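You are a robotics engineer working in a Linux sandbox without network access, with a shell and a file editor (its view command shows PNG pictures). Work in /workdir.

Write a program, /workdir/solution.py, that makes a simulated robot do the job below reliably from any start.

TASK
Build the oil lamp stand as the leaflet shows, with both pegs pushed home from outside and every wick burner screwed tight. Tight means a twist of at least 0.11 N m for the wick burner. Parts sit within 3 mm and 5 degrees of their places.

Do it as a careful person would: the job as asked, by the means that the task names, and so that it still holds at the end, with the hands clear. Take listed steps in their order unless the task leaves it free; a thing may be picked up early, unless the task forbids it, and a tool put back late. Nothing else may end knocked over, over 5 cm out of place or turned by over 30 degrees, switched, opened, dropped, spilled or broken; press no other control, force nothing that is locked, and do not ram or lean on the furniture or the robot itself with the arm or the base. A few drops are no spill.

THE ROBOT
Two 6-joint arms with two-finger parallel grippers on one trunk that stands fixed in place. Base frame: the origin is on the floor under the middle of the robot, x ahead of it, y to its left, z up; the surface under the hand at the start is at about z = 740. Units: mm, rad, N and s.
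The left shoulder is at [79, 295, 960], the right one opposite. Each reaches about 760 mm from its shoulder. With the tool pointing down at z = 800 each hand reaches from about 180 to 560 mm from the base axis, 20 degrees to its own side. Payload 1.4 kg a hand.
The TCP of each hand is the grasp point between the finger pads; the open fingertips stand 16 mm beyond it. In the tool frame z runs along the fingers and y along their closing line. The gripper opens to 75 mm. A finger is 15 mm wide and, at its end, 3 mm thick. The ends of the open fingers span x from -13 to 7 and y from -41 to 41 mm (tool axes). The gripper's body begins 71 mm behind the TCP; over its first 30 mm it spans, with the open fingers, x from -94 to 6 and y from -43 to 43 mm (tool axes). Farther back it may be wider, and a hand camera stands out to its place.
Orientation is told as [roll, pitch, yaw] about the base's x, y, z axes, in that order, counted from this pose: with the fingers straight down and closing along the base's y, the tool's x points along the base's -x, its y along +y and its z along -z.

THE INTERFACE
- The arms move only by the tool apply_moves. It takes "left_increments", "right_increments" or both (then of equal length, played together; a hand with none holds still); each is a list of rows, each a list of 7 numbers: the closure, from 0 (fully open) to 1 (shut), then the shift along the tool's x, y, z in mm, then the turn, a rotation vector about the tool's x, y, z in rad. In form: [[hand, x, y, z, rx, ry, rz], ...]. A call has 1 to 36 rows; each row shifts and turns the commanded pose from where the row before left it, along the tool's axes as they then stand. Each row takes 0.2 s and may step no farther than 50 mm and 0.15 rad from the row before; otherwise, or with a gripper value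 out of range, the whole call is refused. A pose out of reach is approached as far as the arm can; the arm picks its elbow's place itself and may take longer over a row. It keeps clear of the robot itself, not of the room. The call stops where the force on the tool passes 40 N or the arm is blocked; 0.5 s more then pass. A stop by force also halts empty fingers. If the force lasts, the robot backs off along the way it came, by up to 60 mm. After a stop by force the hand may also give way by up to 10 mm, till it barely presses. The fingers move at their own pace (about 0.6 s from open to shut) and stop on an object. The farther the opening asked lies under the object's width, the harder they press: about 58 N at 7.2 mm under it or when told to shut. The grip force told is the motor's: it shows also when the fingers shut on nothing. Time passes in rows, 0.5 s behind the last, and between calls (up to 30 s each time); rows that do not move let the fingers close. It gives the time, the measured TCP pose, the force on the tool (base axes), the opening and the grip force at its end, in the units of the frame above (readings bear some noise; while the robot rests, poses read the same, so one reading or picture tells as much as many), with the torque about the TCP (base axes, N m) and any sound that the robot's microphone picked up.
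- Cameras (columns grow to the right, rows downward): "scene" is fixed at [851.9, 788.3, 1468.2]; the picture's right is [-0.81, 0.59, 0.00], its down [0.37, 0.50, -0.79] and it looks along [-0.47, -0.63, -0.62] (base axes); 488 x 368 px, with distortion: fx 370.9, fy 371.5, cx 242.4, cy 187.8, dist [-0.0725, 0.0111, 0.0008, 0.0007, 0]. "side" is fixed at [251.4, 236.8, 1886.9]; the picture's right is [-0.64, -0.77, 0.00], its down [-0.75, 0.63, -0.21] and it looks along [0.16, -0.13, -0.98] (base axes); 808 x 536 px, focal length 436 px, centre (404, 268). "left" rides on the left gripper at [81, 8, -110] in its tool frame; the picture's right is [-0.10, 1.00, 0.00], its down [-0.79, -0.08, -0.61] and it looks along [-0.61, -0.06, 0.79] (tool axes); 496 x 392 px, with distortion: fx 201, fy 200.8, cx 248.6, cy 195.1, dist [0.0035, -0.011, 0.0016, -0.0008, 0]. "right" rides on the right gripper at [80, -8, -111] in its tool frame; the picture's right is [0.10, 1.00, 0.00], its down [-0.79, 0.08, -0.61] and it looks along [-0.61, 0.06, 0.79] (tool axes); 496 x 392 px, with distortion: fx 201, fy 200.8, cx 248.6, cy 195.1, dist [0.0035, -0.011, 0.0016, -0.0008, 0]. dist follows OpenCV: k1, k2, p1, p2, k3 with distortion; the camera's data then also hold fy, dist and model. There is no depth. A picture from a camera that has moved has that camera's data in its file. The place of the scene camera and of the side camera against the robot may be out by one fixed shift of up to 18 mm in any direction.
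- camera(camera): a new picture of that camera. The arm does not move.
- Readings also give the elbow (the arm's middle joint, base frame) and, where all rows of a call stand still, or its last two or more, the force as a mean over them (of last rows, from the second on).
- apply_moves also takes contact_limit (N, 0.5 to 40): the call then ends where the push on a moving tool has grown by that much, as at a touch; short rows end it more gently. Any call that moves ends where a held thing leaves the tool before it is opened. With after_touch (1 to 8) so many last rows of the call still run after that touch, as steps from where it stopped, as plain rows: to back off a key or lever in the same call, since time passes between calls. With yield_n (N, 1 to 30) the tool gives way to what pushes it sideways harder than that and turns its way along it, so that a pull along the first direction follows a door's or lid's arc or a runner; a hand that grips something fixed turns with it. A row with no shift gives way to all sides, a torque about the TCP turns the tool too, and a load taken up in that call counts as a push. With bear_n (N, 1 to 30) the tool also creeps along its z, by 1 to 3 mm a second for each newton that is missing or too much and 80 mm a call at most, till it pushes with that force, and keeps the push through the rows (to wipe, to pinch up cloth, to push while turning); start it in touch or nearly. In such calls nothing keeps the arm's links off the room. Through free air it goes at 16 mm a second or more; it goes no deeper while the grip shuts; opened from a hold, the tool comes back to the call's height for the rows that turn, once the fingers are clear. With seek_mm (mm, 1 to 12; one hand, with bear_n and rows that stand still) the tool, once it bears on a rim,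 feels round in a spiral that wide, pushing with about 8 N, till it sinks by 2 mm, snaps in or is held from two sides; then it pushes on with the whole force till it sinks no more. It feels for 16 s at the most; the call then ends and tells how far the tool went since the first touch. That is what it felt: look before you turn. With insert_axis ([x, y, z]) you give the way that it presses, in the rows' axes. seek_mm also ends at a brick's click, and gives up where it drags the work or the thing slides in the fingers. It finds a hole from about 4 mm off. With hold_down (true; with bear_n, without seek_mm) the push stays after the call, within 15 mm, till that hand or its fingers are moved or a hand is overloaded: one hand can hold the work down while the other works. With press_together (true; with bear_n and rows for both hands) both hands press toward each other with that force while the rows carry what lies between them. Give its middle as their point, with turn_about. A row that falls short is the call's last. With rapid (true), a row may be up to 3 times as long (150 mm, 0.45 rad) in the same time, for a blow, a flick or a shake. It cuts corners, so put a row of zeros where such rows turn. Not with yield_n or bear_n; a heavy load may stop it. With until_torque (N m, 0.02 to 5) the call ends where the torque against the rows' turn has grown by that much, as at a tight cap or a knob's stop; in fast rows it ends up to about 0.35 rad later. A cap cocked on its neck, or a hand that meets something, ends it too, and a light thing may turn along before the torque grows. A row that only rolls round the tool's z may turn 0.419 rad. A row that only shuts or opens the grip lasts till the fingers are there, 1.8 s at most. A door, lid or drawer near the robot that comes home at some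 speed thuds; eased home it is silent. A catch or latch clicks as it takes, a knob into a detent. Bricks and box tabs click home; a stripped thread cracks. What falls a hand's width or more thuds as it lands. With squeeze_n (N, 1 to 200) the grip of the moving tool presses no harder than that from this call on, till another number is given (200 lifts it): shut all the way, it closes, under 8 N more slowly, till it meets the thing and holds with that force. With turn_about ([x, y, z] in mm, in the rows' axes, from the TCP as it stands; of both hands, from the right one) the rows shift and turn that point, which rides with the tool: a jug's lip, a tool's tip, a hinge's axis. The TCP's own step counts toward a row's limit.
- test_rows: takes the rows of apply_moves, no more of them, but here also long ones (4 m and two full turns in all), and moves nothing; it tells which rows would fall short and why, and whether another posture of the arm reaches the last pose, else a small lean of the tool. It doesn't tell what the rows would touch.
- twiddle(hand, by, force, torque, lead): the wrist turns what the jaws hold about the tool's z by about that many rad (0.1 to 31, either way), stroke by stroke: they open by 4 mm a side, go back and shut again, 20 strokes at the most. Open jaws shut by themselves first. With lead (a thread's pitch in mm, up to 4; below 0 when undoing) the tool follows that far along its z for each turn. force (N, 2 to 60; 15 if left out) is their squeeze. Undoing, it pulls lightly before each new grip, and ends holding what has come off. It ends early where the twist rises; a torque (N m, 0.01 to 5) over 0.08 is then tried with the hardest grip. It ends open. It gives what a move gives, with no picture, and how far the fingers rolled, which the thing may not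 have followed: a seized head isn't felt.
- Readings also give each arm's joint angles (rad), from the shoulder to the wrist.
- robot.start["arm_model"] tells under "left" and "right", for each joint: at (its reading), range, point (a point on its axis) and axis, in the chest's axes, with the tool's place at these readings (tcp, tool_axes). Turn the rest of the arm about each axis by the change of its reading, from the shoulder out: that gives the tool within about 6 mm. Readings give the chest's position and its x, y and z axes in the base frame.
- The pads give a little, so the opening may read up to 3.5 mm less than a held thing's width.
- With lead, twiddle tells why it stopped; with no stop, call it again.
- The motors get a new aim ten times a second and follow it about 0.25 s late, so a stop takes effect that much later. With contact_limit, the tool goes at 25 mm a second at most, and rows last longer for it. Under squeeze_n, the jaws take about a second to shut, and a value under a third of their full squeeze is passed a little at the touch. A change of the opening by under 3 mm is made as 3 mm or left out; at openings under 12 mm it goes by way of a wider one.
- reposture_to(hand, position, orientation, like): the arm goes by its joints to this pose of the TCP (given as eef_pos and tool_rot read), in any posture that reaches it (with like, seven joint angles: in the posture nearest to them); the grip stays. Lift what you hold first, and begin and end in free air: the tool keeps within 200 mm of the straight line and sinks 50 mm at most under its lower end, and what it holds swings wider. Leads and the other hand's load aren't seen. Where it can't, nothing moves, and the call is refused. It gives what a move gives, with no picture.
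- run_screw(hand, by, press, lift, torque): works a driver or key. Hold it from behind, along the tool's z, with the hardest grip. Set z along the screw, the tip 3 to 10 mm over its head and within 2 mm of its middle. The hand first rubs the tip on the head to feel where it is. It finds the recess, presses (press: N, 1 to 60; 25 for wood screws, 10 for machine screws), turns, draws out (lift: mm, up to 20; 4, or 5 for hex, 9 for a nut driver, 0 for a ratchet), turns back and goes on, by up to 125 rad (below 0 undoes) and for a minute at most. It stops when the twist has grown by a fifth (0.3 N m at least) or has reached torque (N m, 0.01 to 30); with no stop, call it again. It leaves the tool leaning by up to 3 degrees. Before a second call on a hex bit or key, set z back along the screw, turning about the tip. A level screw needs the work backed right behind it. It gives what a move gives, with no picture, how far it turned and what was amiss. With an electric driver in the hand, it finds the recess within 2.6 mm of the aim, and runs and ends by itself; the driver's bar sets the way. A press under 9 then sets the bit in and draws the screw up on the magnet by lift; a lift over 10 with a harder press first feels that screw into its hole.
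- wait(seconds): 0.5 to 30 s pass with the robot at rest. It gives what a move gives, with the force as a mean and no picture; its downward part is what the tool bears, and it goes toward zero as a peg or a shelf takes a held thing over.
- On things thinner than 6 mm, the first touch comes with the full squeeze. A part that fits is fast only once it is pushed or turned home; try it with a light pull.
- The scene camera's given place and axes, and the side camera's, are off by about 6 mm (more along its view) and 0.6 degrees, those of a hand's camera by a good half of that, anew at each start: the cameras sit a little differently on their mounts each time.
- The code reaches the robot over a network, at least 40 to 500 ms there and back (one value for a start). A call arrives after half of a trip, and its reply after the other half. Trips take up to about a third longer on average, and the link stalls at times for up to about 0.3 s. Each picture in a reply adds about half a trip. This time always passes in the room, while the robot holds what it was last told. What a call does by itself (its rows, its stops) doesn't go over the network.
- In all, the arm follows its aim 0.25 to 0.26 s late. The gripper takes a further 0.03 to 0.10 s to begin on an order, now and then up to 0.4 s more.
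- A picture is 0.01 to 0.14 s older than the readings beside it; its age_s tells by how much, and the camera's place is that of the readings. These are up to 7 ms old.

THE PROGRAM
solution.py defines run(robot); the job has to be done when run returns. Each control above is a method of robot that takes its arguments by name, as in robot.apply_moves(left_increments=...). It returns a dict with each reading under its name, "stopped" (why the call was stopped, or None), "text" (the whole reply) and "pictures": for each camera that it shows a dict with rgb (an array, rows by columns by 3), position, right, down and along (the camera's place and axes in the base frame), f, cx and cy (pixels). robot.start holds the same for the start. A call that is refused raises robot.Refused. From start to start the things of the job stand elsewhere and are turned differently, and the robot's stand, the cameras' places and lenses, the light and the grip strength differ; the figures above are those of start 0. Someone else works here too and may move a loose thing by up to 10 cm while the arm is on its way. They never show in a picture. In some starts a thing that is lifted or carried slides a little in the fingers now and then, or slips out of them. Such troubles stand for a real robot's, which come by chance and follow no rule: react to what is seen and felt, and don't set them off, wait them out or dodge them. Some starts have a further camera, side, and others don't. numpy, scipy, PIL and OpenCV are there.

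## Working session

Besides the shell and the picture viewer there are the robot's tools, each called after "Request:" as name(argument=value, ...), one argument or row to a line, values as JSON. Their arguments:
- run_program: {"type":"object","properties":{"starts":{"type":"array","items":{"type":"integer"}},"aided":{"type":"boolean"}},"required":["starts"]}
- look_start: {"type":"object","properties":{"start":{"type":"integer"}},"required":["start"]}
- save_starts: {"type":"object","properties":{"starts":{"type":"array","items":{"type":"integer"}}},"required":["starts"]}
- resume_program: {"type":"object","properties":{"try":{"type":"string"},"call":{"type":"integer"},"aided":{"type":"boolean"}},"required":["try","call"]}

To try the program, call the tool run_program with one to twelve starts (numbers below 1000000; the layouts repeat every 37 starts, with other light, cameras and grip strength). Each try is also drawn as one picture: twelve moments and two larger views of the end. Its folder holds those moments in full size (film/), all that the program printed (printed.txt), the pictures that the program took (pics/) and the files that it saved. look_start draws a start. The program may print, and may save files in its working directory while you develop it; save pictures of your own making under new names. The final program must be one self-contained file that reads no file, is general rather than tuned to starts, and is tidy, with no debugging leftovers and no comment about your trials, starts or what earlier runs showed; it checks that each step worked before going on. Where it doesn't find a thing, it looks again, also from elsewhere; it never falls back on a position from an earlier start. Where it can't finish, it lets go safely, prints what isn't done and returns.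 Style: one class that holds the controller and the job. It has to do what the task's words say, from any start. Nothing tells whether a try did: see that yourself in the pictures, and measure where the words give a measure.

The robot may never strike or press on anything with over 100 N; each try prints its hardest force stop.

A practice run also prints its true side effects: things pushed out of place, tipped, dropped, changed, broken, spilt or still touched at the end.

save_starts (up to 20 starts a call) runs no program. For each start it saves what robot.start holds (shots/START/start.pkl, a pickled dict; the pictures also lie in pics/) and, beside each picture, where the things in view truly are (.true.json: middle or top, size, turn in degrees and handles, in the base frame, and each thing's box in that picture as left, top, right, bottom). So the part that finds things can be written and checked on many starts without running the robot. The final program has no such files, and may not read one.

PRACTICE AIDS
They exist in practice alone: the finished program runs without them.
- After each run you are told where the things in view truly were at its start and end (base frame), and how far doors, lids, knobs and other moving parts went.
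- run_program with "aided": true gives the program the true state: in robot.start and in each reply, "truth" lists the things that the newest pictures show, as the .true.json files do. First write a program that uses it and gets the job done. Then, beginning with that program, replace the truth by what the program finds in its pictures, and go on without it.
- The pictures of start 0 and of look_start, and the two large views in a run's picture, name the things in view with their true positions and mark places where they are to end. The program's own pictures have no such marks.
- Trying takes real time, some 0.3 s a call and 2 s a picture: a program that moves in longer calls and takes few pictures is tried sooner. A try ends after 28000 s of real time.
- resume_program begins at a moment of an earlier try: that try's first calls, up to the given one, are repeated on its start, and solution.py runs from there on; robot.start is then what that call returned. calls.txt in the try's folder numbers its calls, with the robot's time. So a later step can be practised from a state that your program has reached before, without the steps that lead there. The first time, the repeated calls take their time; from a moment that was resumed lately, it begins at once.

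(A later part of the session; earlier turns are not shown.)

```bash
            apply(way[4:], rail.shape.skin).reshape(-1, 3), solids_of([(thing.shape, self.where(thing))])).min() < 8]
        if blocking:
            self.carry_out(self.clearing(blocking[:1]))
            return
        for hold in holds:
            self.approach(hold.arm, rail, hold.frame, min(hold.width + 16, OPENING), alone=hold is holds[0])
        self.shut_on(self.arms, rail, [hold.width for hold in holds])
        for arm in self.arms:
            arm.width = self.gap(arm)
        origin = self.where(rail)
        try:
            self.move_rail(rail, shift(20 * Z) @ origin)
            self.move_rail(rail, raised, over, pace=20)
            self.thread_rail(rail, seat)
            for height in (20, 5, -3):
                self.move_rail(rail, self.seat_pose(seat, height), pace=8)
        except Setback:
            with contextlib.suppress(Setback):
                lifted = shift((over[2, 3] - self.where(rail)[2, 3]) * Z) @ self.where(rail)
                away = np.linalg.norm((self.where(rail) - origin)[:2, 3]) > 20
                self.move_rail(rail, *[lifted, raised] * int(away), origin)
            self.let_rail_go()
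            self.lose(rail)
            raise
        self.attach(rail, seat.on.thing)
        self.loosen(rail, spread(1, 0.003))
        self.let_rail_go()
        for arm in self.arms:
            self.sight(arm, rail, spread(3, 0.02))
        self.confirm(rail, seat)

    # ------------------------------------------------------------ pegs and burners

    def push_pegs(self, seats):
        """Pushes both pegs home at once, so that each hand holds the stand against the other."""
        seats = sorted(seats, key=lambda seat: -self.seat_pose(seat)[1, 3])
        pushers = []
        for arm, seat in zip(self.arms, seats):
            out = self.seat_pose(seat)[:3, 2]
            costs = self.rate(arm, "push", self.seat_pose(seat), self.bodies(seat.thing), 1, 28 * out)
            if np.isinf(costs.min()):
                raise Setback("no fingertip reaches the end of a peg")
            index, turn = np.unravel_index(costs.argmin(), costs.shape)
            frame = SYMMETRIES["push"][turn] @ GRIPS["push"][index].frame
            self.travel(arm, self.where(seat.thing) @ shift(12 * Z) @ frame, 0, alone=not pushers)
            for away in (4, 0):
                self.look(arm)
                self.glide(arm, self.seat_pose(seat, self.offset(seat.thing, seat)[2] + away) @ frame, pace=6)
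                self.settle(arm, self.seat_pose(seat, self.offset(seat.thing, seat)[2] + away) @ frame, 1.5, tries=2)
            pushers.append(Record(arm=arm, seat=seat, out=out, frame=frame))
        for force in (4, 4, 7, 7, 11, 15, 19):
            self.press([(each.arm, -force * each.out, self.where(each.arm.tool)[:3, 3] + 12 * self.where(each.arm.tool)[:3, 2])
                        for each in pushers])
            left = [self.miss(each.arm, self.seat_pose(each.seat) @ each.frame)[:3] @ -each.out for each in pushers]
            if min(left) < -7 or (force >= 11 and sum(left) < 2):
                break
        self.loosen(self.steps[0][0].thing, spread([1, 3, 0], [0, 0, 0.005]))
        for each, height in zip(pushers, left):
            peg = each.seat.thing
            height = np.clip(height + np.mean(left) - height, 0, self.offset(peg, each.seat)[2])
            self.assume(peg, peg.parent, each.seat.frame @ shift(height * Z), spread(0.4, 0.015))
            self.loosen(peg, np.pad(np.outer(each.out, each.out) * 3 ** 2, (0, 3)))
            self.relax(each.arm)
            self.glide(each.arm, shift(15 * each.out) @ self.where(each.arm.tool) @ shift(-25 * Z))
        for each in pushers:
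            peg = each.seat.thing
            for _ in range(3):
                self.peek(self.where(peg)[:3, 3] + 40 * each.out, nearest=140)
                if self.found(peg):
                    each.seat.done = abs(self.offset(peg, each.seat)[2]) < 1.8
                    break
        if not all(seat.done for seat in seats):
            raise Setback("a peg is not home yet")

    def screwing_grip(self, burner):
        """The arm, the grip and the two headings between which a burner is best turned."""
        options, frame = [], shift(self.seat_pose(burner.seat)[:3, 3])
        for arm in self.arms:
            costs = np.maximum(*(self.rate(arm, "burner", shift(height * Z) @ frame, self.bodies(burner), 6)
                                 for height in (0, burner.seat.short)))
            for count in range(2, 10):
                spans = np.mean([np.roll(costs, -step, 1) for step in range(count + 1)], 0) + 24 / count
                index, first = np.unravel_index(spans.argmin(), spans.shape)
                options.append((spans.min(), arm, GRIPS["burner"][index], first * np.pi / 12, count * np.pi / 12))
        cost, arm, grip, low, span = min(options, key=lambda each: each[0])
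        if np.isinf(cost):
            raise Setback("no grip can turn a burner")
        return arm, grip, low + span, low

    def stroke(self, arm, tools, force, point):
        """Turns the gripped burner while bearing down, which keeps its lamp still. Gives the twist."""
        tools = tools[np.r_[0, 0, 0, :len(tools), -1, -1, -1]]
        way = self.through(arm, tools)[1:]
        aims = self.with_lead(arm, way)
        for index, (joints, tool) in enumerate(zip(way, tools)):
            push = -force * min((index + 1) / 3, 1) * Z
            turns = jacobian(arm.side, self.true_joints(arm, joints))
            aims[index] += np.r_[push, np.cross(point - tool[:3, 3], push)] @ turns / STIFFNESS
        if not self.send([(arm, aims)]):
            raise Setback("the arm met something")
        arm.lag = way[-1] - arm.joints
        twist = self.reading[arm.name + "_ft_torque"][2]
        self.send([(arm, np.linspace(arm.aim, arm.joints + arm.lead.mean(0), 4)[1:])])
        return twist

    def screw(self, seat):
        burner, lamp = seat.thing, seat.on.thing
        arm, grip, high, low = self.screwing_grip(burner)

        def at(heading):
            centre = self.seat_pose(seat, self.offset(burner, seat)[2])[:3, 3]
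            return shift(centre) @ spin(np.asarray(heading)[..., None] * Z) @ grip.frame

        self.travel(arm, at(high) @ shift(-STANDOFF * Z), grip.width + 12)
        self.sight(arm, burner, spread(2, 0.02))
        self.settle(arm, at(high) @ shift(-STANDOFF * Z), 3, tries=1)
        self.glide(arm, at(high))
        headings, turned, at_stop = np.linspace(high, low, int((high - low) / 0.11) + 2), 0.0, 0
        while turned < 45:
            self.sight(arm, burner, spread([0.5, 0.5, 2], 0.02))
            self.settle(arm, at(high), 1.0, shift(PINCH), tries=3)
            height = self.offset(burner, seat)[2]
            force = 11 if turned < 1.5 else 18 if height > 0.5 else min(22 + 4 * at_stop, 32)
            self.fingers([arm], 0, squeeze_n=50)
            if not -5 < self.gap(arm) - grip.width < 3:
                raise Setback("the fingers missed a burner")
            twist = self.stroke(arm, at(headings), force, self.where(burner)[:3, 3])
            self.fingers([arm], grip.width + 12)
            turned, at_stop = turned + high - low, at_stop + (height <= 0.5)
            self.note_stroke(arm, height, force, twist)
            sunk = np.clip((high - low) * PITCH / (2 * np.pi), 0, max(height, 0))
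            burner.frame = shift(-sunk * Z) @ burner.frame
            self.loosen(burner, spread([0.1, 0.1, 0.5], [0.003, 0.003, 0]))
            self.loosen(lamp, spread([0.4, 0.4, 0.05], [0.004, 0.004, 0]))
            if at_stop >= 2 and twist > 0.2:
                seat.done = True
                break
            self.follow([(arm, self.through(arm, at(headings[::-1])))], 30)
        self.glide(arm, self.where(arm.tool) @ shift(-STANDOFF * Z))
        if not seat.done:
            raise Setback("a burner does not get tight")

    def note_stroke(self, *values):
        pass

    # ------------------------------------------------------------ the job

    def shut_in(self):
        """The parts that could no longer be taken by the time that their step comes."""
        return [thing for index, step in enumerate(self.steps) if index > 2
                for thing in self.loose(*{seat.kind for seat in step})
                if self.start_of(thing, self.bodies(*self.loose(), *self.sure("rail"))
                                 + self.planned(self.steps[:index + 1])).best.min() > 10]

    def advance(self, step):
        """Does the next thing that a step of the leaflet needs."""
        kinds = {seat.kind for seat in step if not seat.thing}
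        things, placed = self.loose(*kinds) if kinds else [], [seat for seat in step if seat.thing and not seat.done]
        if placed and placed[0].kind == "burner":
            self.screw(placed[0])
        elif not kinds:
            self.push_pegs(step)
        elif not things:
            raise Setback("the %s is not found" % min(kinds))
        elif kinds == {"base"}:
            step[0].thing, things[0].seat, step[0].done = things[0], step[0], True
        elif kinds == {"rail"}:
            self.fit_rail(things[0], step[0])
        else:
            early = self.shut_in() if kinds == {"post"} and not any(seat.thing for seat in step) else []
            self.carry_out(self.next_move(early, []) if early else
                           self.next_move(things, [seat for seat in step if not seat.thing]))

    def let_go(self, arm):
        """Frees a hand after a setback; what it still holds goes back to where it came from."""
        if arm.load and not self.holds(arm):
            self.lose(arm.load)
            arm.load = None
        self.relax(arm)
        if arm.load:
            with contextlib.suppress(Setback):
                self.glide(arm, shift(25 * Z) @ self.where(arm.tool))
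            self.set_down(arm, arm.origin)
        elif not arm.parked:
            if self.reading[arm.name + "_finger_force"] > 3:
                self.fingers([arm], self.gap(arm) + 12)
            with contextlib.suppress(Setback):
                self.glide(arm, self.where(arm.tool) @ shift(-STANDOFF * Z))

    def recover(self):
        for arm in self.arms:
            self.let_go(arm)
        for _ in self.hunt():
            pass
        self.note_clutter(self.heights)

    def build(self):
        self.survey()
        for step in self.steps:
            setbacks = 0
            for _ in range(30):
                try:
                    if any(arm.load for arm in self.arms) or self.upset:
                        self.upset = False
                        self.recover()
                    if all(seat.done for seat in step):
                        break
                    self.advance(step)
                except (Setback, self.robot.Refused) as setback:
                    print("Setback:", setback)
                    setbacks, self.upset = setbacks + 1, True
                    if setbacks > 7:
                        return
            else:
                return

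    def finish(self):
        """Leaves the hands empty and clear, and tells what is not done."""
        for arm in self.arms:
            with contextlib.suppress(Setback, self.robot.Refused):
                if self.upset:
                    self.let_go(arm)
                self.park(arm)
        undone = [seat.kind for seat in self.seats() if not seat.done]
        print("Not done: " + ", ".join(undone) if undone else "The lamp stand is built.")


def run(robot):
    job = LampStand(robot)
    job.build()
    job.finish()
E
python - <<'E'
s=open('/workdir/src/a_geo.py').read()
s=s.replace("import itertools\n","import contextlib\nimport itertools\n").replace("from scipy.sparse import","from scipy.optimize import linear_sum_assignment\nfrom scipy.sparse import")
s=s.replace('''    nearest = np.full(len(points), 1e3)
    for into, half, is_round in zip(solids.into, solids.half[:, 0], solids.round):
        x, y, z = np.abs(into[:3, :3] @ points.T + into[:3, 3:])
''','''    nearest, columns = np.full(len(points), 1e3, np.float32), np.float32(points.T, order="C")
    for into, half, is_round in zip(np.float32(solids.into), np.float32(solids.half[:, 0]), solids.round):
        x, y, z = np.abs(into[:3, :3] @ columns + into[:3, 3:])
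''').replace("(np.hypot(x, y) - half[0], -1e3)","(np.sqrt(x * x + y * y) - half[0], np.float32(-1e3))")
open('/workdir/src/a_geo.py','w').write(s)
s=open('/workdir/src/c_est.py').read()
s=s.replace("STANDOFF = 45.0\n","""STANDOFF, SLACK = 45.0, 9.0  # how far the hand stops short of a part, and each finger beside it
PITCH = 2.0
# Where each hand looks over the table from: x, y, heading and tilt.
LOOKOUTS = [(330, 520, 0.8, 0.15), (490, 430, 0, 0.2), (510, 200, -0.25, 0.25), (420, 140, -0.6, 0.25),
            (300, 170, -0.9, 0.1), (270, 300, 0.9, 0.05)]
""").replace("self.steps, self.hints = leaflet(), []","self.steps, self.hints, self.upset = leaflet(), [], False")
open('/workdir/src/c_est.py','w').write(s)
E
./build.sh; cd dev; sed -i 's/j.track(v);j.discover(v)/j.track(v);j.weed();j.discover(v)/' s2.py s3.py s4.py; sh s2.sh
```

```text
Traceback (most recent call last):
  File "/workdir/dev/s2.py", line 1, in <module>
    from s1 import *
  File "/workdir/dev/s1.py", line 1, in <module>
    from dbg import *
  File "/workdir/dev/dbg.py", line 2, in <module>
    from job import *
  File "/workdir/dev/job.py", line 410, in <module>
    GRIPS = {kind: grips(kind, *families) for kind, families in {
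                   ~~~~~^^^^^^^^^^^^^^^^^
  File "/workdir/dev/job.py", line 394, in grips
    if (distance(apply(frame, balls[:, :3]), part) > balls[:, 3]).all():
        ~~~~~~~~^^^^^^^^^^^^^^^^^^^^^^^^^^^^^^^^^^
  File "/workdir/dev/job.py", line 329, in distance
    nearest, columns = np.full(len(points), 1e3, np.float32), np.float32(points.T, order="C")
                                                              ~~~~~~~~~~^^^^^^^^^^^^^^^^^^^^^
TypeError: function takes at most 1 argument (2 given)
Traceback (most recent call last):
  File "/workdir/dev/s2.py", line 1, in <module>
    from s1 import *
  File "/workdir/dev/s1.py", line 1, in <module>
    from dbg import *
  File "/workdir/dev/dbg.py", line 2, in <module>
    from job import *
  File "/workdir/dev/job.py", line 410, in <module>
    GRIPS = {kind: grips(kind, *families) for kind, families in {
                   ~~~~~^^^^^^^^^^^^^^^^^
  File "/workdir/dev/job.py", line 394, in grips
    if (distance(apply(frame, balls[:, :3]), part) > balls[:, 3]).all():
        ~~~~~~~~^^^^^^^^^^^^^^^^^^^^^^^^^^^^^^^^^^
  File "/workdir/dev/job.py", line 329, in distance
    nearest, columns = np.full(len(points), 1e3, np.float32), np.float32(points.T, order="C")
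                                                              ~~~~~~~~~~^^^^^^^^^^^^^^^^^^^^^
TypeError: function takes at most 1 argument (2 given)
```

```bash
cd /workdir; wc -l src/*.py; cat build.sh
```

```text
   465 src/a_geo.py
   295 src/b_see.py
   342 src/c_est.py
   223 src/d_mov.py
   315 src/e_grip.py
   387 src/f_job.py
  2027 total
#!/bin/sh
cd /workdir; cat src/[a-z]_*.py > dev/job.py
```

```bash
cd /workdir; cat src/a_geo.py
```

```text
"""Builds the oil lamp stand of the leaflet with two arms and their hand cameras.

Edge models of the parts are fitted to every picture. One Kalman filter holds the
poses of all parts and the errors of both arms, so that a held part can be brought
over its seat by sight. Units are mm, rad, N and s; poses are 4 x 4 matrices.
"""
import contextlib
import itertools
from types import SimpleNamespace as Record

import cv2
import numpy as np
from scipy import ndimage
from scipy.optimize import linear_sum_assignment
from scipy.sparse import csgraph
from scipy.spatial.transform import Rotation

X, Y, Z = np.eye(3)
TABLE = 740.0
CLOTH = 2.3  # what is seen of the table lies this far above what carries the parts


# ---------------------------------------------------------------- rigid motion

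def unit(vector):
    return vector / np.maximum(np.linalg.norm(vector, axis=-1, keepdims=True), 1e-9)


def skew(vector):
    return np.tensordot(vector, np.cross(np.eye(3)[:, None], np.eye(3)), 1).swapaxes(-1, -2)


def pose(rotation=np.eye(3), place=(0, 0, 0)):
    place = np.asarray(place, float)
    result = np.zeros(np.broadcast_shapes(rotation.shape[:-2], place.shape[:-1]) + (4, 4))
    result[..., :3, :3], result[..., :3, 3], result[..., 3, 3] = rotation, place, 1
    return result


def shift(place):
    return pose(place=place)


def spin(vector):
    vector = np.asarray(vector, float)
    angle = np.linalg.norm(vector, axis=-1)[..., None, None]
    cross = skew(unit(vector))
    return pose(np.eye(3) + np.sin(angle) * cross + (1 - np.cos(angle)) * cross @ cross)


def turns(count):
    return spin(np.arange(count)[:, None] * 2 * np.pi / count * Z)


def inverse(frame):
    back = frame[..., :3, :3].swapaxes(-1, -2)
    return pose(back, -(back @ frame[..., :3, 3:])[..., 0])


def apply(frame, points):
    return points @ frame[..., :3, :3].swapaxes(-1, -2) + frame[..., None, :3, 3]


def nudged(frame, step):
    """The frame shifted by step[:3] and turned about its own origin by step[3:]."""
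    return pose(spin(step[..., 3:])[..., :3, :3] @ frame[..., :3, :3],
                frame[..., :3, 3] + step[..., :3])


def difference(frame, origin):
    """The step that takes origin to frame."""
    turn = Rotation.from_matrix(frame[:3, :3] @ origin[:3, :3].T).as_rotvec()
    return np.r_[frame[:3, 3] - origin[:3, 3], turn]


def between(start, end):
    """Poses on the straight way from one pose to another, without the first."""
    step = difference(end, start)
    count = int(np.linalg.norm(step * [1, 1, 1, 200, 200, 200]) / 8) + 2
    return nudged(start, np.linspace(0, 1, count)[1:, None] * step)


def lever(offset):
    """Maps a step of one frame to the step of a frame that rides on it at this offset."""
    result = np.eye(6)
    result[:3, 3:] = -skew(offset)
    return result


def twice(rotation):
    return np.kron(np.eye(2), rotation)


def spread(along, about):
    """A covariance from the standard deviations of a shift and of a turn."""
    return np.diag(np.r_[np.broadcast_to(along, 3), np.broadcast_to(about, 3)] ** 2.0)


def ramp(value, low, high):
    return np.clip((value - low) / (high - low), 0, 1)


# ---------------------------------------------------------------- the arms

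DOWN = spin(np.pi * Y)
SQUARE = np.array([0, 0, 0.5, 0.5, 0.5, 0]) * np.pi  # posture in which the next two are given
PIVOTS = np.array([[0, 0, -41], [20, 0, 0], [20, 0, 264], [265, 0, 324], [265, 0, 250],
                   [265, 0, 214.7]])
TOOL = shift([221, 0, 83.7]) @ DOWN
LOWEST = np.array([-2.583, -1.536, 0.035, -1.536, 0.035, -2.059])
HIGHEST = np.array([3.019, 2.059, 3.054, 1.536, 3.107, 2.059])
STIFFNESS = np.array([80, 80, 80, 10, 10, 10]) * 1e3  # N mm for one radian
STICTION = np.array([6, 20, 18, 14, 10, 11]) * 1e-3  # lag that friction leaves in each joint
SWEEP = np.array([450, 450, 400, 250, 200, 130])  # about how far the hand goes for one radian
OPENING = 75.0


def shoulder(side):
    return np.array([60.0, 300.0 * side, 960.0])


def joint_axes(side):
    return np.array([-side * Z, Y, Y, Y, side * X, side * Z])


def links(side, joints):
    """How each of the six links is displaced from the square posture."""
    turns = shift(PIVOTS) @ spin((joints - SQUARE)[..., None] * joint_axes(side)) @ shift(-PIVOTS)
    frames = [shift(shoulder(side))]
    for index in range(6):
        frames.append(frames[-1] @ turns[..., index, :, :])
    return np.stack(frames[1:], -3)


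def forward(side, joints):
    return links(side, joints)[..., 5, :, :] @ TOOL


def jacobian(side, joints):
    frames = links(side, joints)
    axes = (frames[..., :3, :3] @ joint_axes(side)[..., None])[..., 0]
    reach = (frames[..., 5:, :, :] @ TOOL)[..., :3, 3] - apply(frames, PIVOTS[:, None])[..., 0, :]
    return np.concatenate([np.cross(axes, reach), axes], -1).swapaxes(-1, -2)


def backward(side, tool):
    """Joint angles for tool poses; NaN where the arm is too short."""
    wrist = apply(tool, np.array([[-44, 0, -166.3]]))[..., 0, :] - shoulder(side)
    swing = np.arctan2(wrist[..., 1], wrist[..., 0])
    hand = spin(-swing[..., None] * Z) @ tool @ DOWN
    pitch = np.arctan2(hand[..., 0, 2], hand[..., 2, 2])
    out = np.hypot(wrist[..., 0], wrist[..., 1]) - 20 + 74 * np.sin(pitch)
    up = wrist[..., 2] + 74 * np.cos(pitch)
    upper, fore = 264.0, np.hypot(245, 60)
    cosine = (out ** 2 + up ** 2 - upper ** 2 - fore ** 2) / (2 * upper * fore)
    bend = np.arccos(np.where(np.abs(cosine) < 1, cosine, np.nan))
    lift = np.arctan2(out, up) - np.arctan2(fore * np.sin(bend), upper + fore * np.cos(bend))
    elbow = bend + np.arctan2(60, 245)
    return np.stack([-side * swing, lift, elbow, pitch - lift - elbow + np.pi,
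                     np.pi / 2 - side * np.arcsin(np.clip(hand[..., 1, 2], -1, 1)),
                     side * np.arctan2(hand[..., 1, 0], hand[..., 1, 1])], -1)


def sag(side, joints):
    """The lever of the hand's weight about each joint, in units of half a metre."""
    turns = jacobian(side, joints)
    offset = (forward(side, joints)[..., :3, :3] @ [-44, 0, -100])[..., None, :]
    return (turns[..., 2, :] + np.cross(turns[..., 3:, :].swapaxes(-1, -2), offset)[..., 2]) / 500


def aimed(place, heading, tilt):
    """A tool pose that closes level, faces the heading and leans forward by the tilt."""
    heading, tilt = np.asarray(heading, float), np.asarray(tilt, float)
    return shift(place) @ spin(heading[..., None] * Z) @ spin(-tilt[..., None] * Y) @ DOWN


def rows_between(tools):
    """The shifts and turns, in the tool's axes, from each of these poses to the next."""
    steps = inverse(tools[:-1]) @ tools[1:]
    return np.column_stack([steps[:, :3, 3], Rotation.from_matrix(steps[:, :3, :3]).as_rotvec()])


# ---------------------------------------------------------------- shapes

OUTLINE, RIM, CREASE, SHEET = range(4)


def edge_rows(points, along, first, second, sort):
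    """Samples of an edge: place, direction, the normals of its two faces, and its sort."""
    return np.column_stack([*(np.broadcast_to(part, points.shape)
                              for part in (points, along, first, second)),
                            np.full(len(points), sort)])


def line(start, end, first, second, sort=OUTLINE):
    start, end = np.asarray(start, float), np.asarray(end, float)
    length = np.linalg.norm(end - start)
    points = start + np.linspace(1, length - 1, max(2, int(length / 2)))[:, None] * unit(end - start)
    return Record(edges=edge_rows(points, unit(end - start), first, second, sort))


def ring(centre, radius, normal, sort=OUTLINE, arc=(0, 2 * np.pi), slope=0.0):
    count = int(max(16, radius * (arc[1] - arc[0]) / 2))
    first = X if abs(normal[2]) > 0.5 else Z
    angles = np.linspace(*arc, count, endpoint=False)[:, None]
    out = np.cos(angles) * first + np.sin(angles) * np.cross(normal, first)
    return Record(edges=edge_rows(centre + radius * out, np.cross(normal, out),
                                  unit(normal + slope * out), out * np.sign(radius), sort))


def block(length, width, low, high, foot=True):
    half, centre = np.array([length, width, high - low]) / 2, (low + high) / 2 * Z
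    edges = []
    for along, first, second in ((X, Y, Z), (Y, X, Z), (Z, X, Y)):
        for one, two in itertools.product((first, -first), (second, -second)):
            middle = centre + half * (one + two)
            if foot or two[2] >= 0:
                edges.append(line(middle - half * along, middle + half * along, one, two).edges)
    return Record(edges=np.concatenate(edges), solid=np.r_[centre, half, 0],
                  hulls=[centre + half * np.array(list(itertools.product((-1, 1), repeat=3)))])


def drum(radius, low, high, foot=True, slope=0.0):
    rings = [ring(high * Z, radius, Z, slope=slope)] + [ring(low * Z, radius, -Z)] * foot
    return Record(edges=np.concatenate([each.edges for each in rings]), wall=(radius, low, high),
                  solid=np.r_[(low + high) / 2 * Z, radius, radius, (high - low) / 2, 1],
                  hulls=[apply(turns(12), np.array([[radius, 0, low], [radius, 0, high]])).reshape(-1, 3)])


def slot(centre, length, width):
    half = np.array([length, width, 0]) / 2
    sides = [line(centre + half * (out - along), centre + half * (out + along), Z, out, RIM)
             for out, along in ((X, Y), (-X, Y), (Y, X), (-Y, X))]
    return Record(edges=np.concatenate([each.edges for each in sides]))


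def crescent():
    arcs = [ring(161.5 * Z, 22, Y, SHEET, (0.9, 5.4)), ring(169 * Z, -16.5, Y, SHEET, (-1.9, 1.9))]
    outer, inner = (arc.edges[np.linspace(0, len(arc.edges) - 1, 7).astype(int), :3] for arc in arcs)
    slices = [np.array([*outer[at:at + 2], *inner[at:at + 2]]) for at in range(6)]
    return Record(edges=np.concatenate([each.edges for each in arcs]), solid=np.r_[158 * Z, 22, 2, 19, 0],
                  hulls=[np.concatenate([each + 2 * Y, each - 2 * Y]) for each in slices])


def shape(colour, *pieces):
    edges = np.concatenate([piece.edges for piece in pieces])
    solids = np.array([piece.solid for piece in pieces if hasattr(piece, "solid")])
    cells = np.floor(edges[:, :3] / 6)
    return Record(colour=colour, edges=edges, solids=solids,
                  hulls=[hull for piece in pieces for hull in getattr(piece, "hulls", [])],
                  walls=[piece.wall for piece in pieces if hasattr(piece, "wall")],
                  skin=edges[np.unique(cells, axis=0, return_index=True)[1], :3])


POST_AT = 178.0
LAMPS_AT = {-125.0: "green", -48.0: "yellow", 48.0: "yellow", 125.0: "green"}
LAMP = drum(22, 0, 41.5), drum(9, 41.5, 52, foot=False)
SHAPES = {
    "base": shape("walnut", block(420, 100, 0, 30),
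                  *(slot(x * X + 30 * Z, 24.8, 36.6) for x in (-POST_AT, POST_AT))),
    "rail": shape("beech", block(404, 56, 0, 18), ring(18 * Z, 7.2, Z, RIM),
                  *(slot(x * X + 18 * Z, 20.8, 22.8) for x in (-POST_AT, POST_AT)),
                  *(ring(x * X + 18 * Z, 22.8, Z, RIM) for x in LAMPS_AT)),
    "post": shape("walnut", block(24, 36, 0, 70), block(20, 22, 70, 112, foot=False),
                  *(ring(10 * out + 96.3 * Z, 4.2, out, RIM) for out in (X, -X))),
    "peg": shape("beech", drum(4, 0, 30), block(16, 16, 30, 52)),
    "green": shape("green", *LAMP),
    "yellow": shape("yellow", *LAMP),
    "burner": shape("yellow", drum(15, 0, 13.6, slope=0.3), drum(3.2, 20, 35, foot=False)),
    "chimney": shape("glass", drum(19, 0, 62)),
    "finial": shape("warm", drum(7, 0, 128), crescent()),
}

ROUND = ("green", "yellow", "burner", "chimney")
COUNTS = {"base": 1, "rail": 1, "post": 2, "finial": 1, "green": 2, "yellow": 2, "burner": 4, "peg": 2,
          "chimney": 4}

# One finger in the tool frame, with y counted from its gripping face.
FINGER = np.array([[-75, 0, -60], [-34.9, 1, -20.6], [-19.2, 0, -2.2], [-7.9, -0.4, 9.2],
                   [6, -0.4, 10.3], [6, 2.1, 9.8], [6, 6.4, -15.2], [5.8, 15.6, -36.3],
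                   [7, 22.9, -57.7], [7.3, 22.6, -68.1], [-4, 19, -82], [-50, 19, -85]])


def on_fingers(points, gap):
    return [(points + gap / 2 * Y) * [1, side, 1] for side in (1, -1)]


def finger_shape(gap):
    edges = []
    for side, corners in zip((1, -1), on_fingers(FINGER, gap)):
        for index, out in ((1, -Y), (2, -Y), (4, Z), (5, Y), (6, Y), (7, Y), (8, Y)):
            edges.append(line(corners[index], corners[index + 1], X, out * [1, side, 1], SHEET))
    return shape("black", *edges)


def finger_skin():
    """Points on the surface of one finger, as centres and radii."""
    heights, far, thick = np.array([[14.5, 6, -3, -11, -20, -30, -41, -54, -66],
                                    [-9, -13, -20, -27, -34, -42, -53, -70, -88],
                                    [3, 3.5, 4.5, 6, 9, 13, 17, 22, 23]])
    points = [(6 + (back - 6) * share, out * (wide * (1 - share) + 2.5 * share), z, 0)
              for z, back, wide in zip(heights, far, thick)
              for share in np.linspace(0, 1, 2 + int(-back / 14)) for out in (0, 1)]
    return np.array(points)


FINGER_SKIN = finger_skin()
# Balls that enclose the hand (tool frame) and the links (square posture): centre and radius.
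HAND_BALLS = np.array([*itertools.product((-82, -56, -32, -6), (-29, -10, 10, 29), [-85], [16]),
                       *itertools.product([-44], [0], (-115, -145, -175), [37]),
                       *itertools.product((5, 30, 55), [0], [-138], [13]), (98, 0, -133, 27)])
LINK_BALLS = {1: np.array([[20, 0, 90, 50], [20, 0, 180, 50], [20, 0, 264, 55]]),
              2: np.array([[75, 0, 324, 45], [140, 0, 324, 42], [205, 0, 324, 42]]),
              3: np.array([[265, 0, 324, 45], [265, 0, 270, 42], [335, 0, 250, 48]])}
TRUNK = [(shape("black", block(352, 800, 790, 868)), np.eye(4))]  # with the margin that the robot keeps


def solids_of(bodies):
    """The boxes and cylinders of (shape, pose) pairs, ready for ray and distance tests."""
    rows = [(frame, solid) for form, frame in bodies for solid in form.solids]
    frames = np.array([frame for frame, _ in rows]).reshape(-1, 4, 4)
    sizes = np.array([solid for _, solid in rows]).reshape(-1, 7)
    return Record(into=shift(-sizes[:, :3]) @ inverse(frames), half=sizes[:, None, 3:6],
                  round=sizes[:, 6] > 0)


def distance(points, solids):
    """Signed distance of each point from the nearest solid."""
    nearest, columns = np.full(len(points), 1e3, np.float32), np.float32(points.T, order="C")
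    for into, half, is_round in zip(np.float32(solids.into), np.float32(solids.half[:, 0]), solids.round):
        x, y, z = np.abs(into[:3, :3] @ columns + into[:3, 3:])
        x, y = (np.sqrt(x * x + y * y) - half[0], np.float32(-1e3)) if is_round else (x - half[0], y - half[1])
        z = z - half[2]
        outside = np.sqrt(np.maximum(x, 0) ** 2 + np.maximum(y, 0) ** 2 + np.maximum(z, 0) ** 2)
        nearest = np.minimum(nearest, outside + np.minimum(np.maximum(np.maximum(x, y), z), 0))
    return nearest


def hidden(points, eye, solids):
    """Which points have a solid between them and the eye."""
    start = apply(solids.into, points)
    way = apply(solids.into, eye[None]) - start + 1e-9
    half = solids.half - 0.4
    one, two = (-half - start) / way, (half - start) / way
    enter, leave = np.minimum(one, two).max(-1), np.maximum(one, two).min(-1)
    flat = (way[..., :2] ** 2).sum(-1)
    middle = -(start[..., :2] * way[..., :2]).sum(-1) / flat
    chord = np.sqrt(np.maximum(
        middle ** 2 - ((start[..., :2] ** 2).sum(-1) - half[..., 0] ** 2) / flat, 0))
    chord[~solids.round] = np.inf
    enter, leave = np.maximum(enter, middle - chord), np.minimum(leave, middle + chord)
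    return ((leave > np.maximum(enter, 0)) & (enter < 1)).any(0)


def visible_edges(form, eye):
    """Rows of place, direction, outward normal and sort for an eye in the shape's frame."""
    rows = form.edges
    sight = unit(eye - rows[:, :3])
    first, second = (sight * rows[:, 6:9]).sum(1), (sight * rows[:, 9:12]).sum(1)
    sort = rows[:, 12].copy()
    out = rows[:, 9:12] * np.where(sort == RIM, -1, 1)[:, None]
    out += rows[:, 6:9] * (sort == OUTLINE)[:, None]
    keep = np.where(sort == RIM, first > 0.15, (np.maximum(first, second) > 0.02) | (sort == SHEET))
    crease = (sort == OUTLINE) & (first > 0) & (second > 0)
    keep &= ~(crease & (np.minimum(first, second) < 0.12))
    sort[crease], sort[sort == SHEET] = CREASE, OUTLINE
    result = [np.column_stack([rows[:, :6], out, sort])[keep]]
    for (radius, low, high), side in itertools.product(form.walls, (1, -1)):
        if np.hypot(*eye[:2]) > 1.2 * radius:
            angle = np.arctan2(eye[1], eye[0]) + side * np.arccos(radius / np.hypot(*eye[:2]))
            out = np.cos(angle) * X + np.sin(angle) * Y
            points = radius * out + np.arange(low + 1, high - 0.5, 2)[:, None] * Z
            result.append(np.column_stack([points, np.tile(np.r_[Z, out, OUTLINE], (len(points), 1))]))
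    return np.concatenate(result)


# ---------------------------------------------------------------- grips

PINCH = np.array([-1, 0, 8])  # the point of the tool that takes hold


def hand_balls(gap):
    fingers = [np.column_stack([points, FINGER_SKIN[:, 3]]) for points in on_fingers(FINGER_SKIN[:, :3], gap)]
    return np.concatenate([*fingers, HAND_BALLS])


def grips(kind, *families):
    """Tool poses that fit on a part, from rows of the closing line's frame, width, place and cost."""
    result, part = [], solids_of([(SHAPES[kind], np.eye(4))])
    for (turn, width, place, cost), tilt in itertools.product(families, np.radians(range(-180, 180, 10))):
        frame = shift(place) @ spin(np.radians(turn)) @ aimed((0, 0, 0), 0, tilt) @ shift(-PINCH)
        shut, wide = hand_balls(width + 1.5), hand_balls(min(width + 10, OPENING))
        balls = np.concatenate([shut, *(wide + [0, 0, -back, 2] for back in (0, 10, 20, 30))])
        if (distance(apply(frame, balls[:, :3]), part) > balls[:, 3]).all():
            result.append(Record(frame=frame, width=width, cost=cost))
    return result


def pushes():
    """Tool poses in which the shut fingertips touch the end of a peg."""
    result, peg, balls = [], solids_of([(SHAPES["peg"], np.eye(4))]), hand_balls(0)
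    for tilt in range(-90, 91, 15):
        frame = aimed(52 * Z, 0, np.radians(tilt)) @ shift([-4 * np.sign(tilt), 0, -12])
        while (distance(apply(frame, balls[:, :3]), peg) < balls[:, 3]).any():
            frame = shift(0.5 * Z) @ frame
        result.append(Record(frame=frame, width=0, cost=abs(abs(tilt) - 60) / 30))
    return result


GRIPS = {kind: grips(kind, *families) for kind, families in {
    "rail": [(heading * Z, 56, [-x, 0, 11], heading / 90 + (145 - x) / 50)
             for heading in (0, 180) for x in (145, 120, 95)],
    "post": [(0 * Z, 36, 48 * Z, 0), (90 * Z, 24, 48 * Z, 0),
             (0 * Z, 22, 88 * Z, 0.6), (90 * Z, 20, 88 * Z, 0.6)],
    "peg": [(0 * Z, 16, [x, 0, z], abs(x) / 5 + (z - 42) / 10) for x in (-3.5, -1.5, 1.5, 3.5) for z in (42, 47)]
           + [(90 * X, 52, [0, 2.5, 26], 3)],
    "green": [(0 * Z, 44, 24 * Z, 0), (0 * Z, 44, 32 * Z, 0.4), (0 * Z, 44, 40 * Z, 1.5), (0 * Z, 18, 52.5 * Z, 4)],
    "burner": [(0 * Z, 30, 10 * Z, 0), (0 * Z, 30, 12.5 * Z, 0.5)],
    "chimney": [(0 * Z, 38, 34 * Z, 0), (0 * Z, 38, 48 * Z, 0.4), (0 * Z, 38, 57 * Z, 1.5)],
    "finial": [(heading * Z, 14, z * Z, abs(z - 90) / 60) for heading in range(0, 180, 15) for z in (65, 90, 112)],
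}.items()}
GRIPS["yellow"], GRIPS["push"] = GRIPS["green"], pushes()
# Far from the robot, the rail is taken by the wood between two of its recesses.
GRIPS["rail"] += [Record(frame=aimed([-86.5, 0, 17], heading, np.radians(tilt)) @ shift(-PINCH), width=36, cost=4)
                  for heading in (-np.pi / 2, np.pi / 2) for tilt in (15, 25, 35)]
SYMMETRIES = {kind: turns(24 if kind in ROUND else 4 if kind in ("peg", "push") else 2)
              for kind in {*SHAPES, *GRIPS}}


def rests(kind):
    """The ways in which a part can stand or lie on a level top, about its middle."""
    lying = {"post": [(12, 0), (18, 90)], "peg": [(8, 0)], "green": [(22, 0)], "yellow": [(22, 0)],
             "burner": [(15, 0)], "chimney": [(19, 0)], "finial": [(7, 90)]}.get(kind, [])
    middle = SHAPES[kind].skin[:, 2].max() / 2
    poses = [shift(52 * Z) @ spin(np.pi * X) if kind == "peg" else np.eye(4)]
    poses += [shift(height * Z) @ spin(np.pi / 2 * Y) @ spin(np.radians(roll) * Z) @ shift(-middle * Z)
              for height, roll in lying]
    upright = turns(24)[:1 if kind in ROUND else 24 // len(SYMMETRIES[kind])]
    return [upright @ poses[0]] + [turns(16) @ each for each in poses[1:]]


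RESTS = {kind: rests(kind) for kind in SHAPES}


def leaflet():
    """The seats of the parts, step by step.

    A seat is a frame on an earlier seat. A part that comes along the seat's z enters it
    at the height "rim", and the hand that brings it leaves it at the height "short".
    """
    def seat(kind, on, frame, rim, short=0.0):
        return Record(kind=kind, on=on, frame=frame, rim=rim, short=short, thing=None, done=False)

    base = seat("base", None, np.eye(4), 0)
    posts = [seat("post", base, shift([end * POST_AT, 0, 8]), 22) for end in (-1, 1)]
    rail = seat("rail", base, shift(78 * Z), 42)
    pegs = [seat("peg", post, shift([-20 * end, 0, 96.3]) @ spin(end * np.pi / 2 * Y), 30, 12)
            for end, post in zip((-1, 1), posts)]
    lamps = [seat(colour, rail, shift([x, 0, 6]), 12) for x, colour in LAMPS_AT.items()]
    return [[base], posts, [rail], pegs, lamps,
            [seat("burner", lamp, shift(42.3 * Z), 9.7, 6.2) for lamp in lamps],
            [seat("chimney", lamp, shift(42 * Z), 14) for lamp in lamps],
            [seat("finial", rail, shift(6 * Z), 12)]]
```

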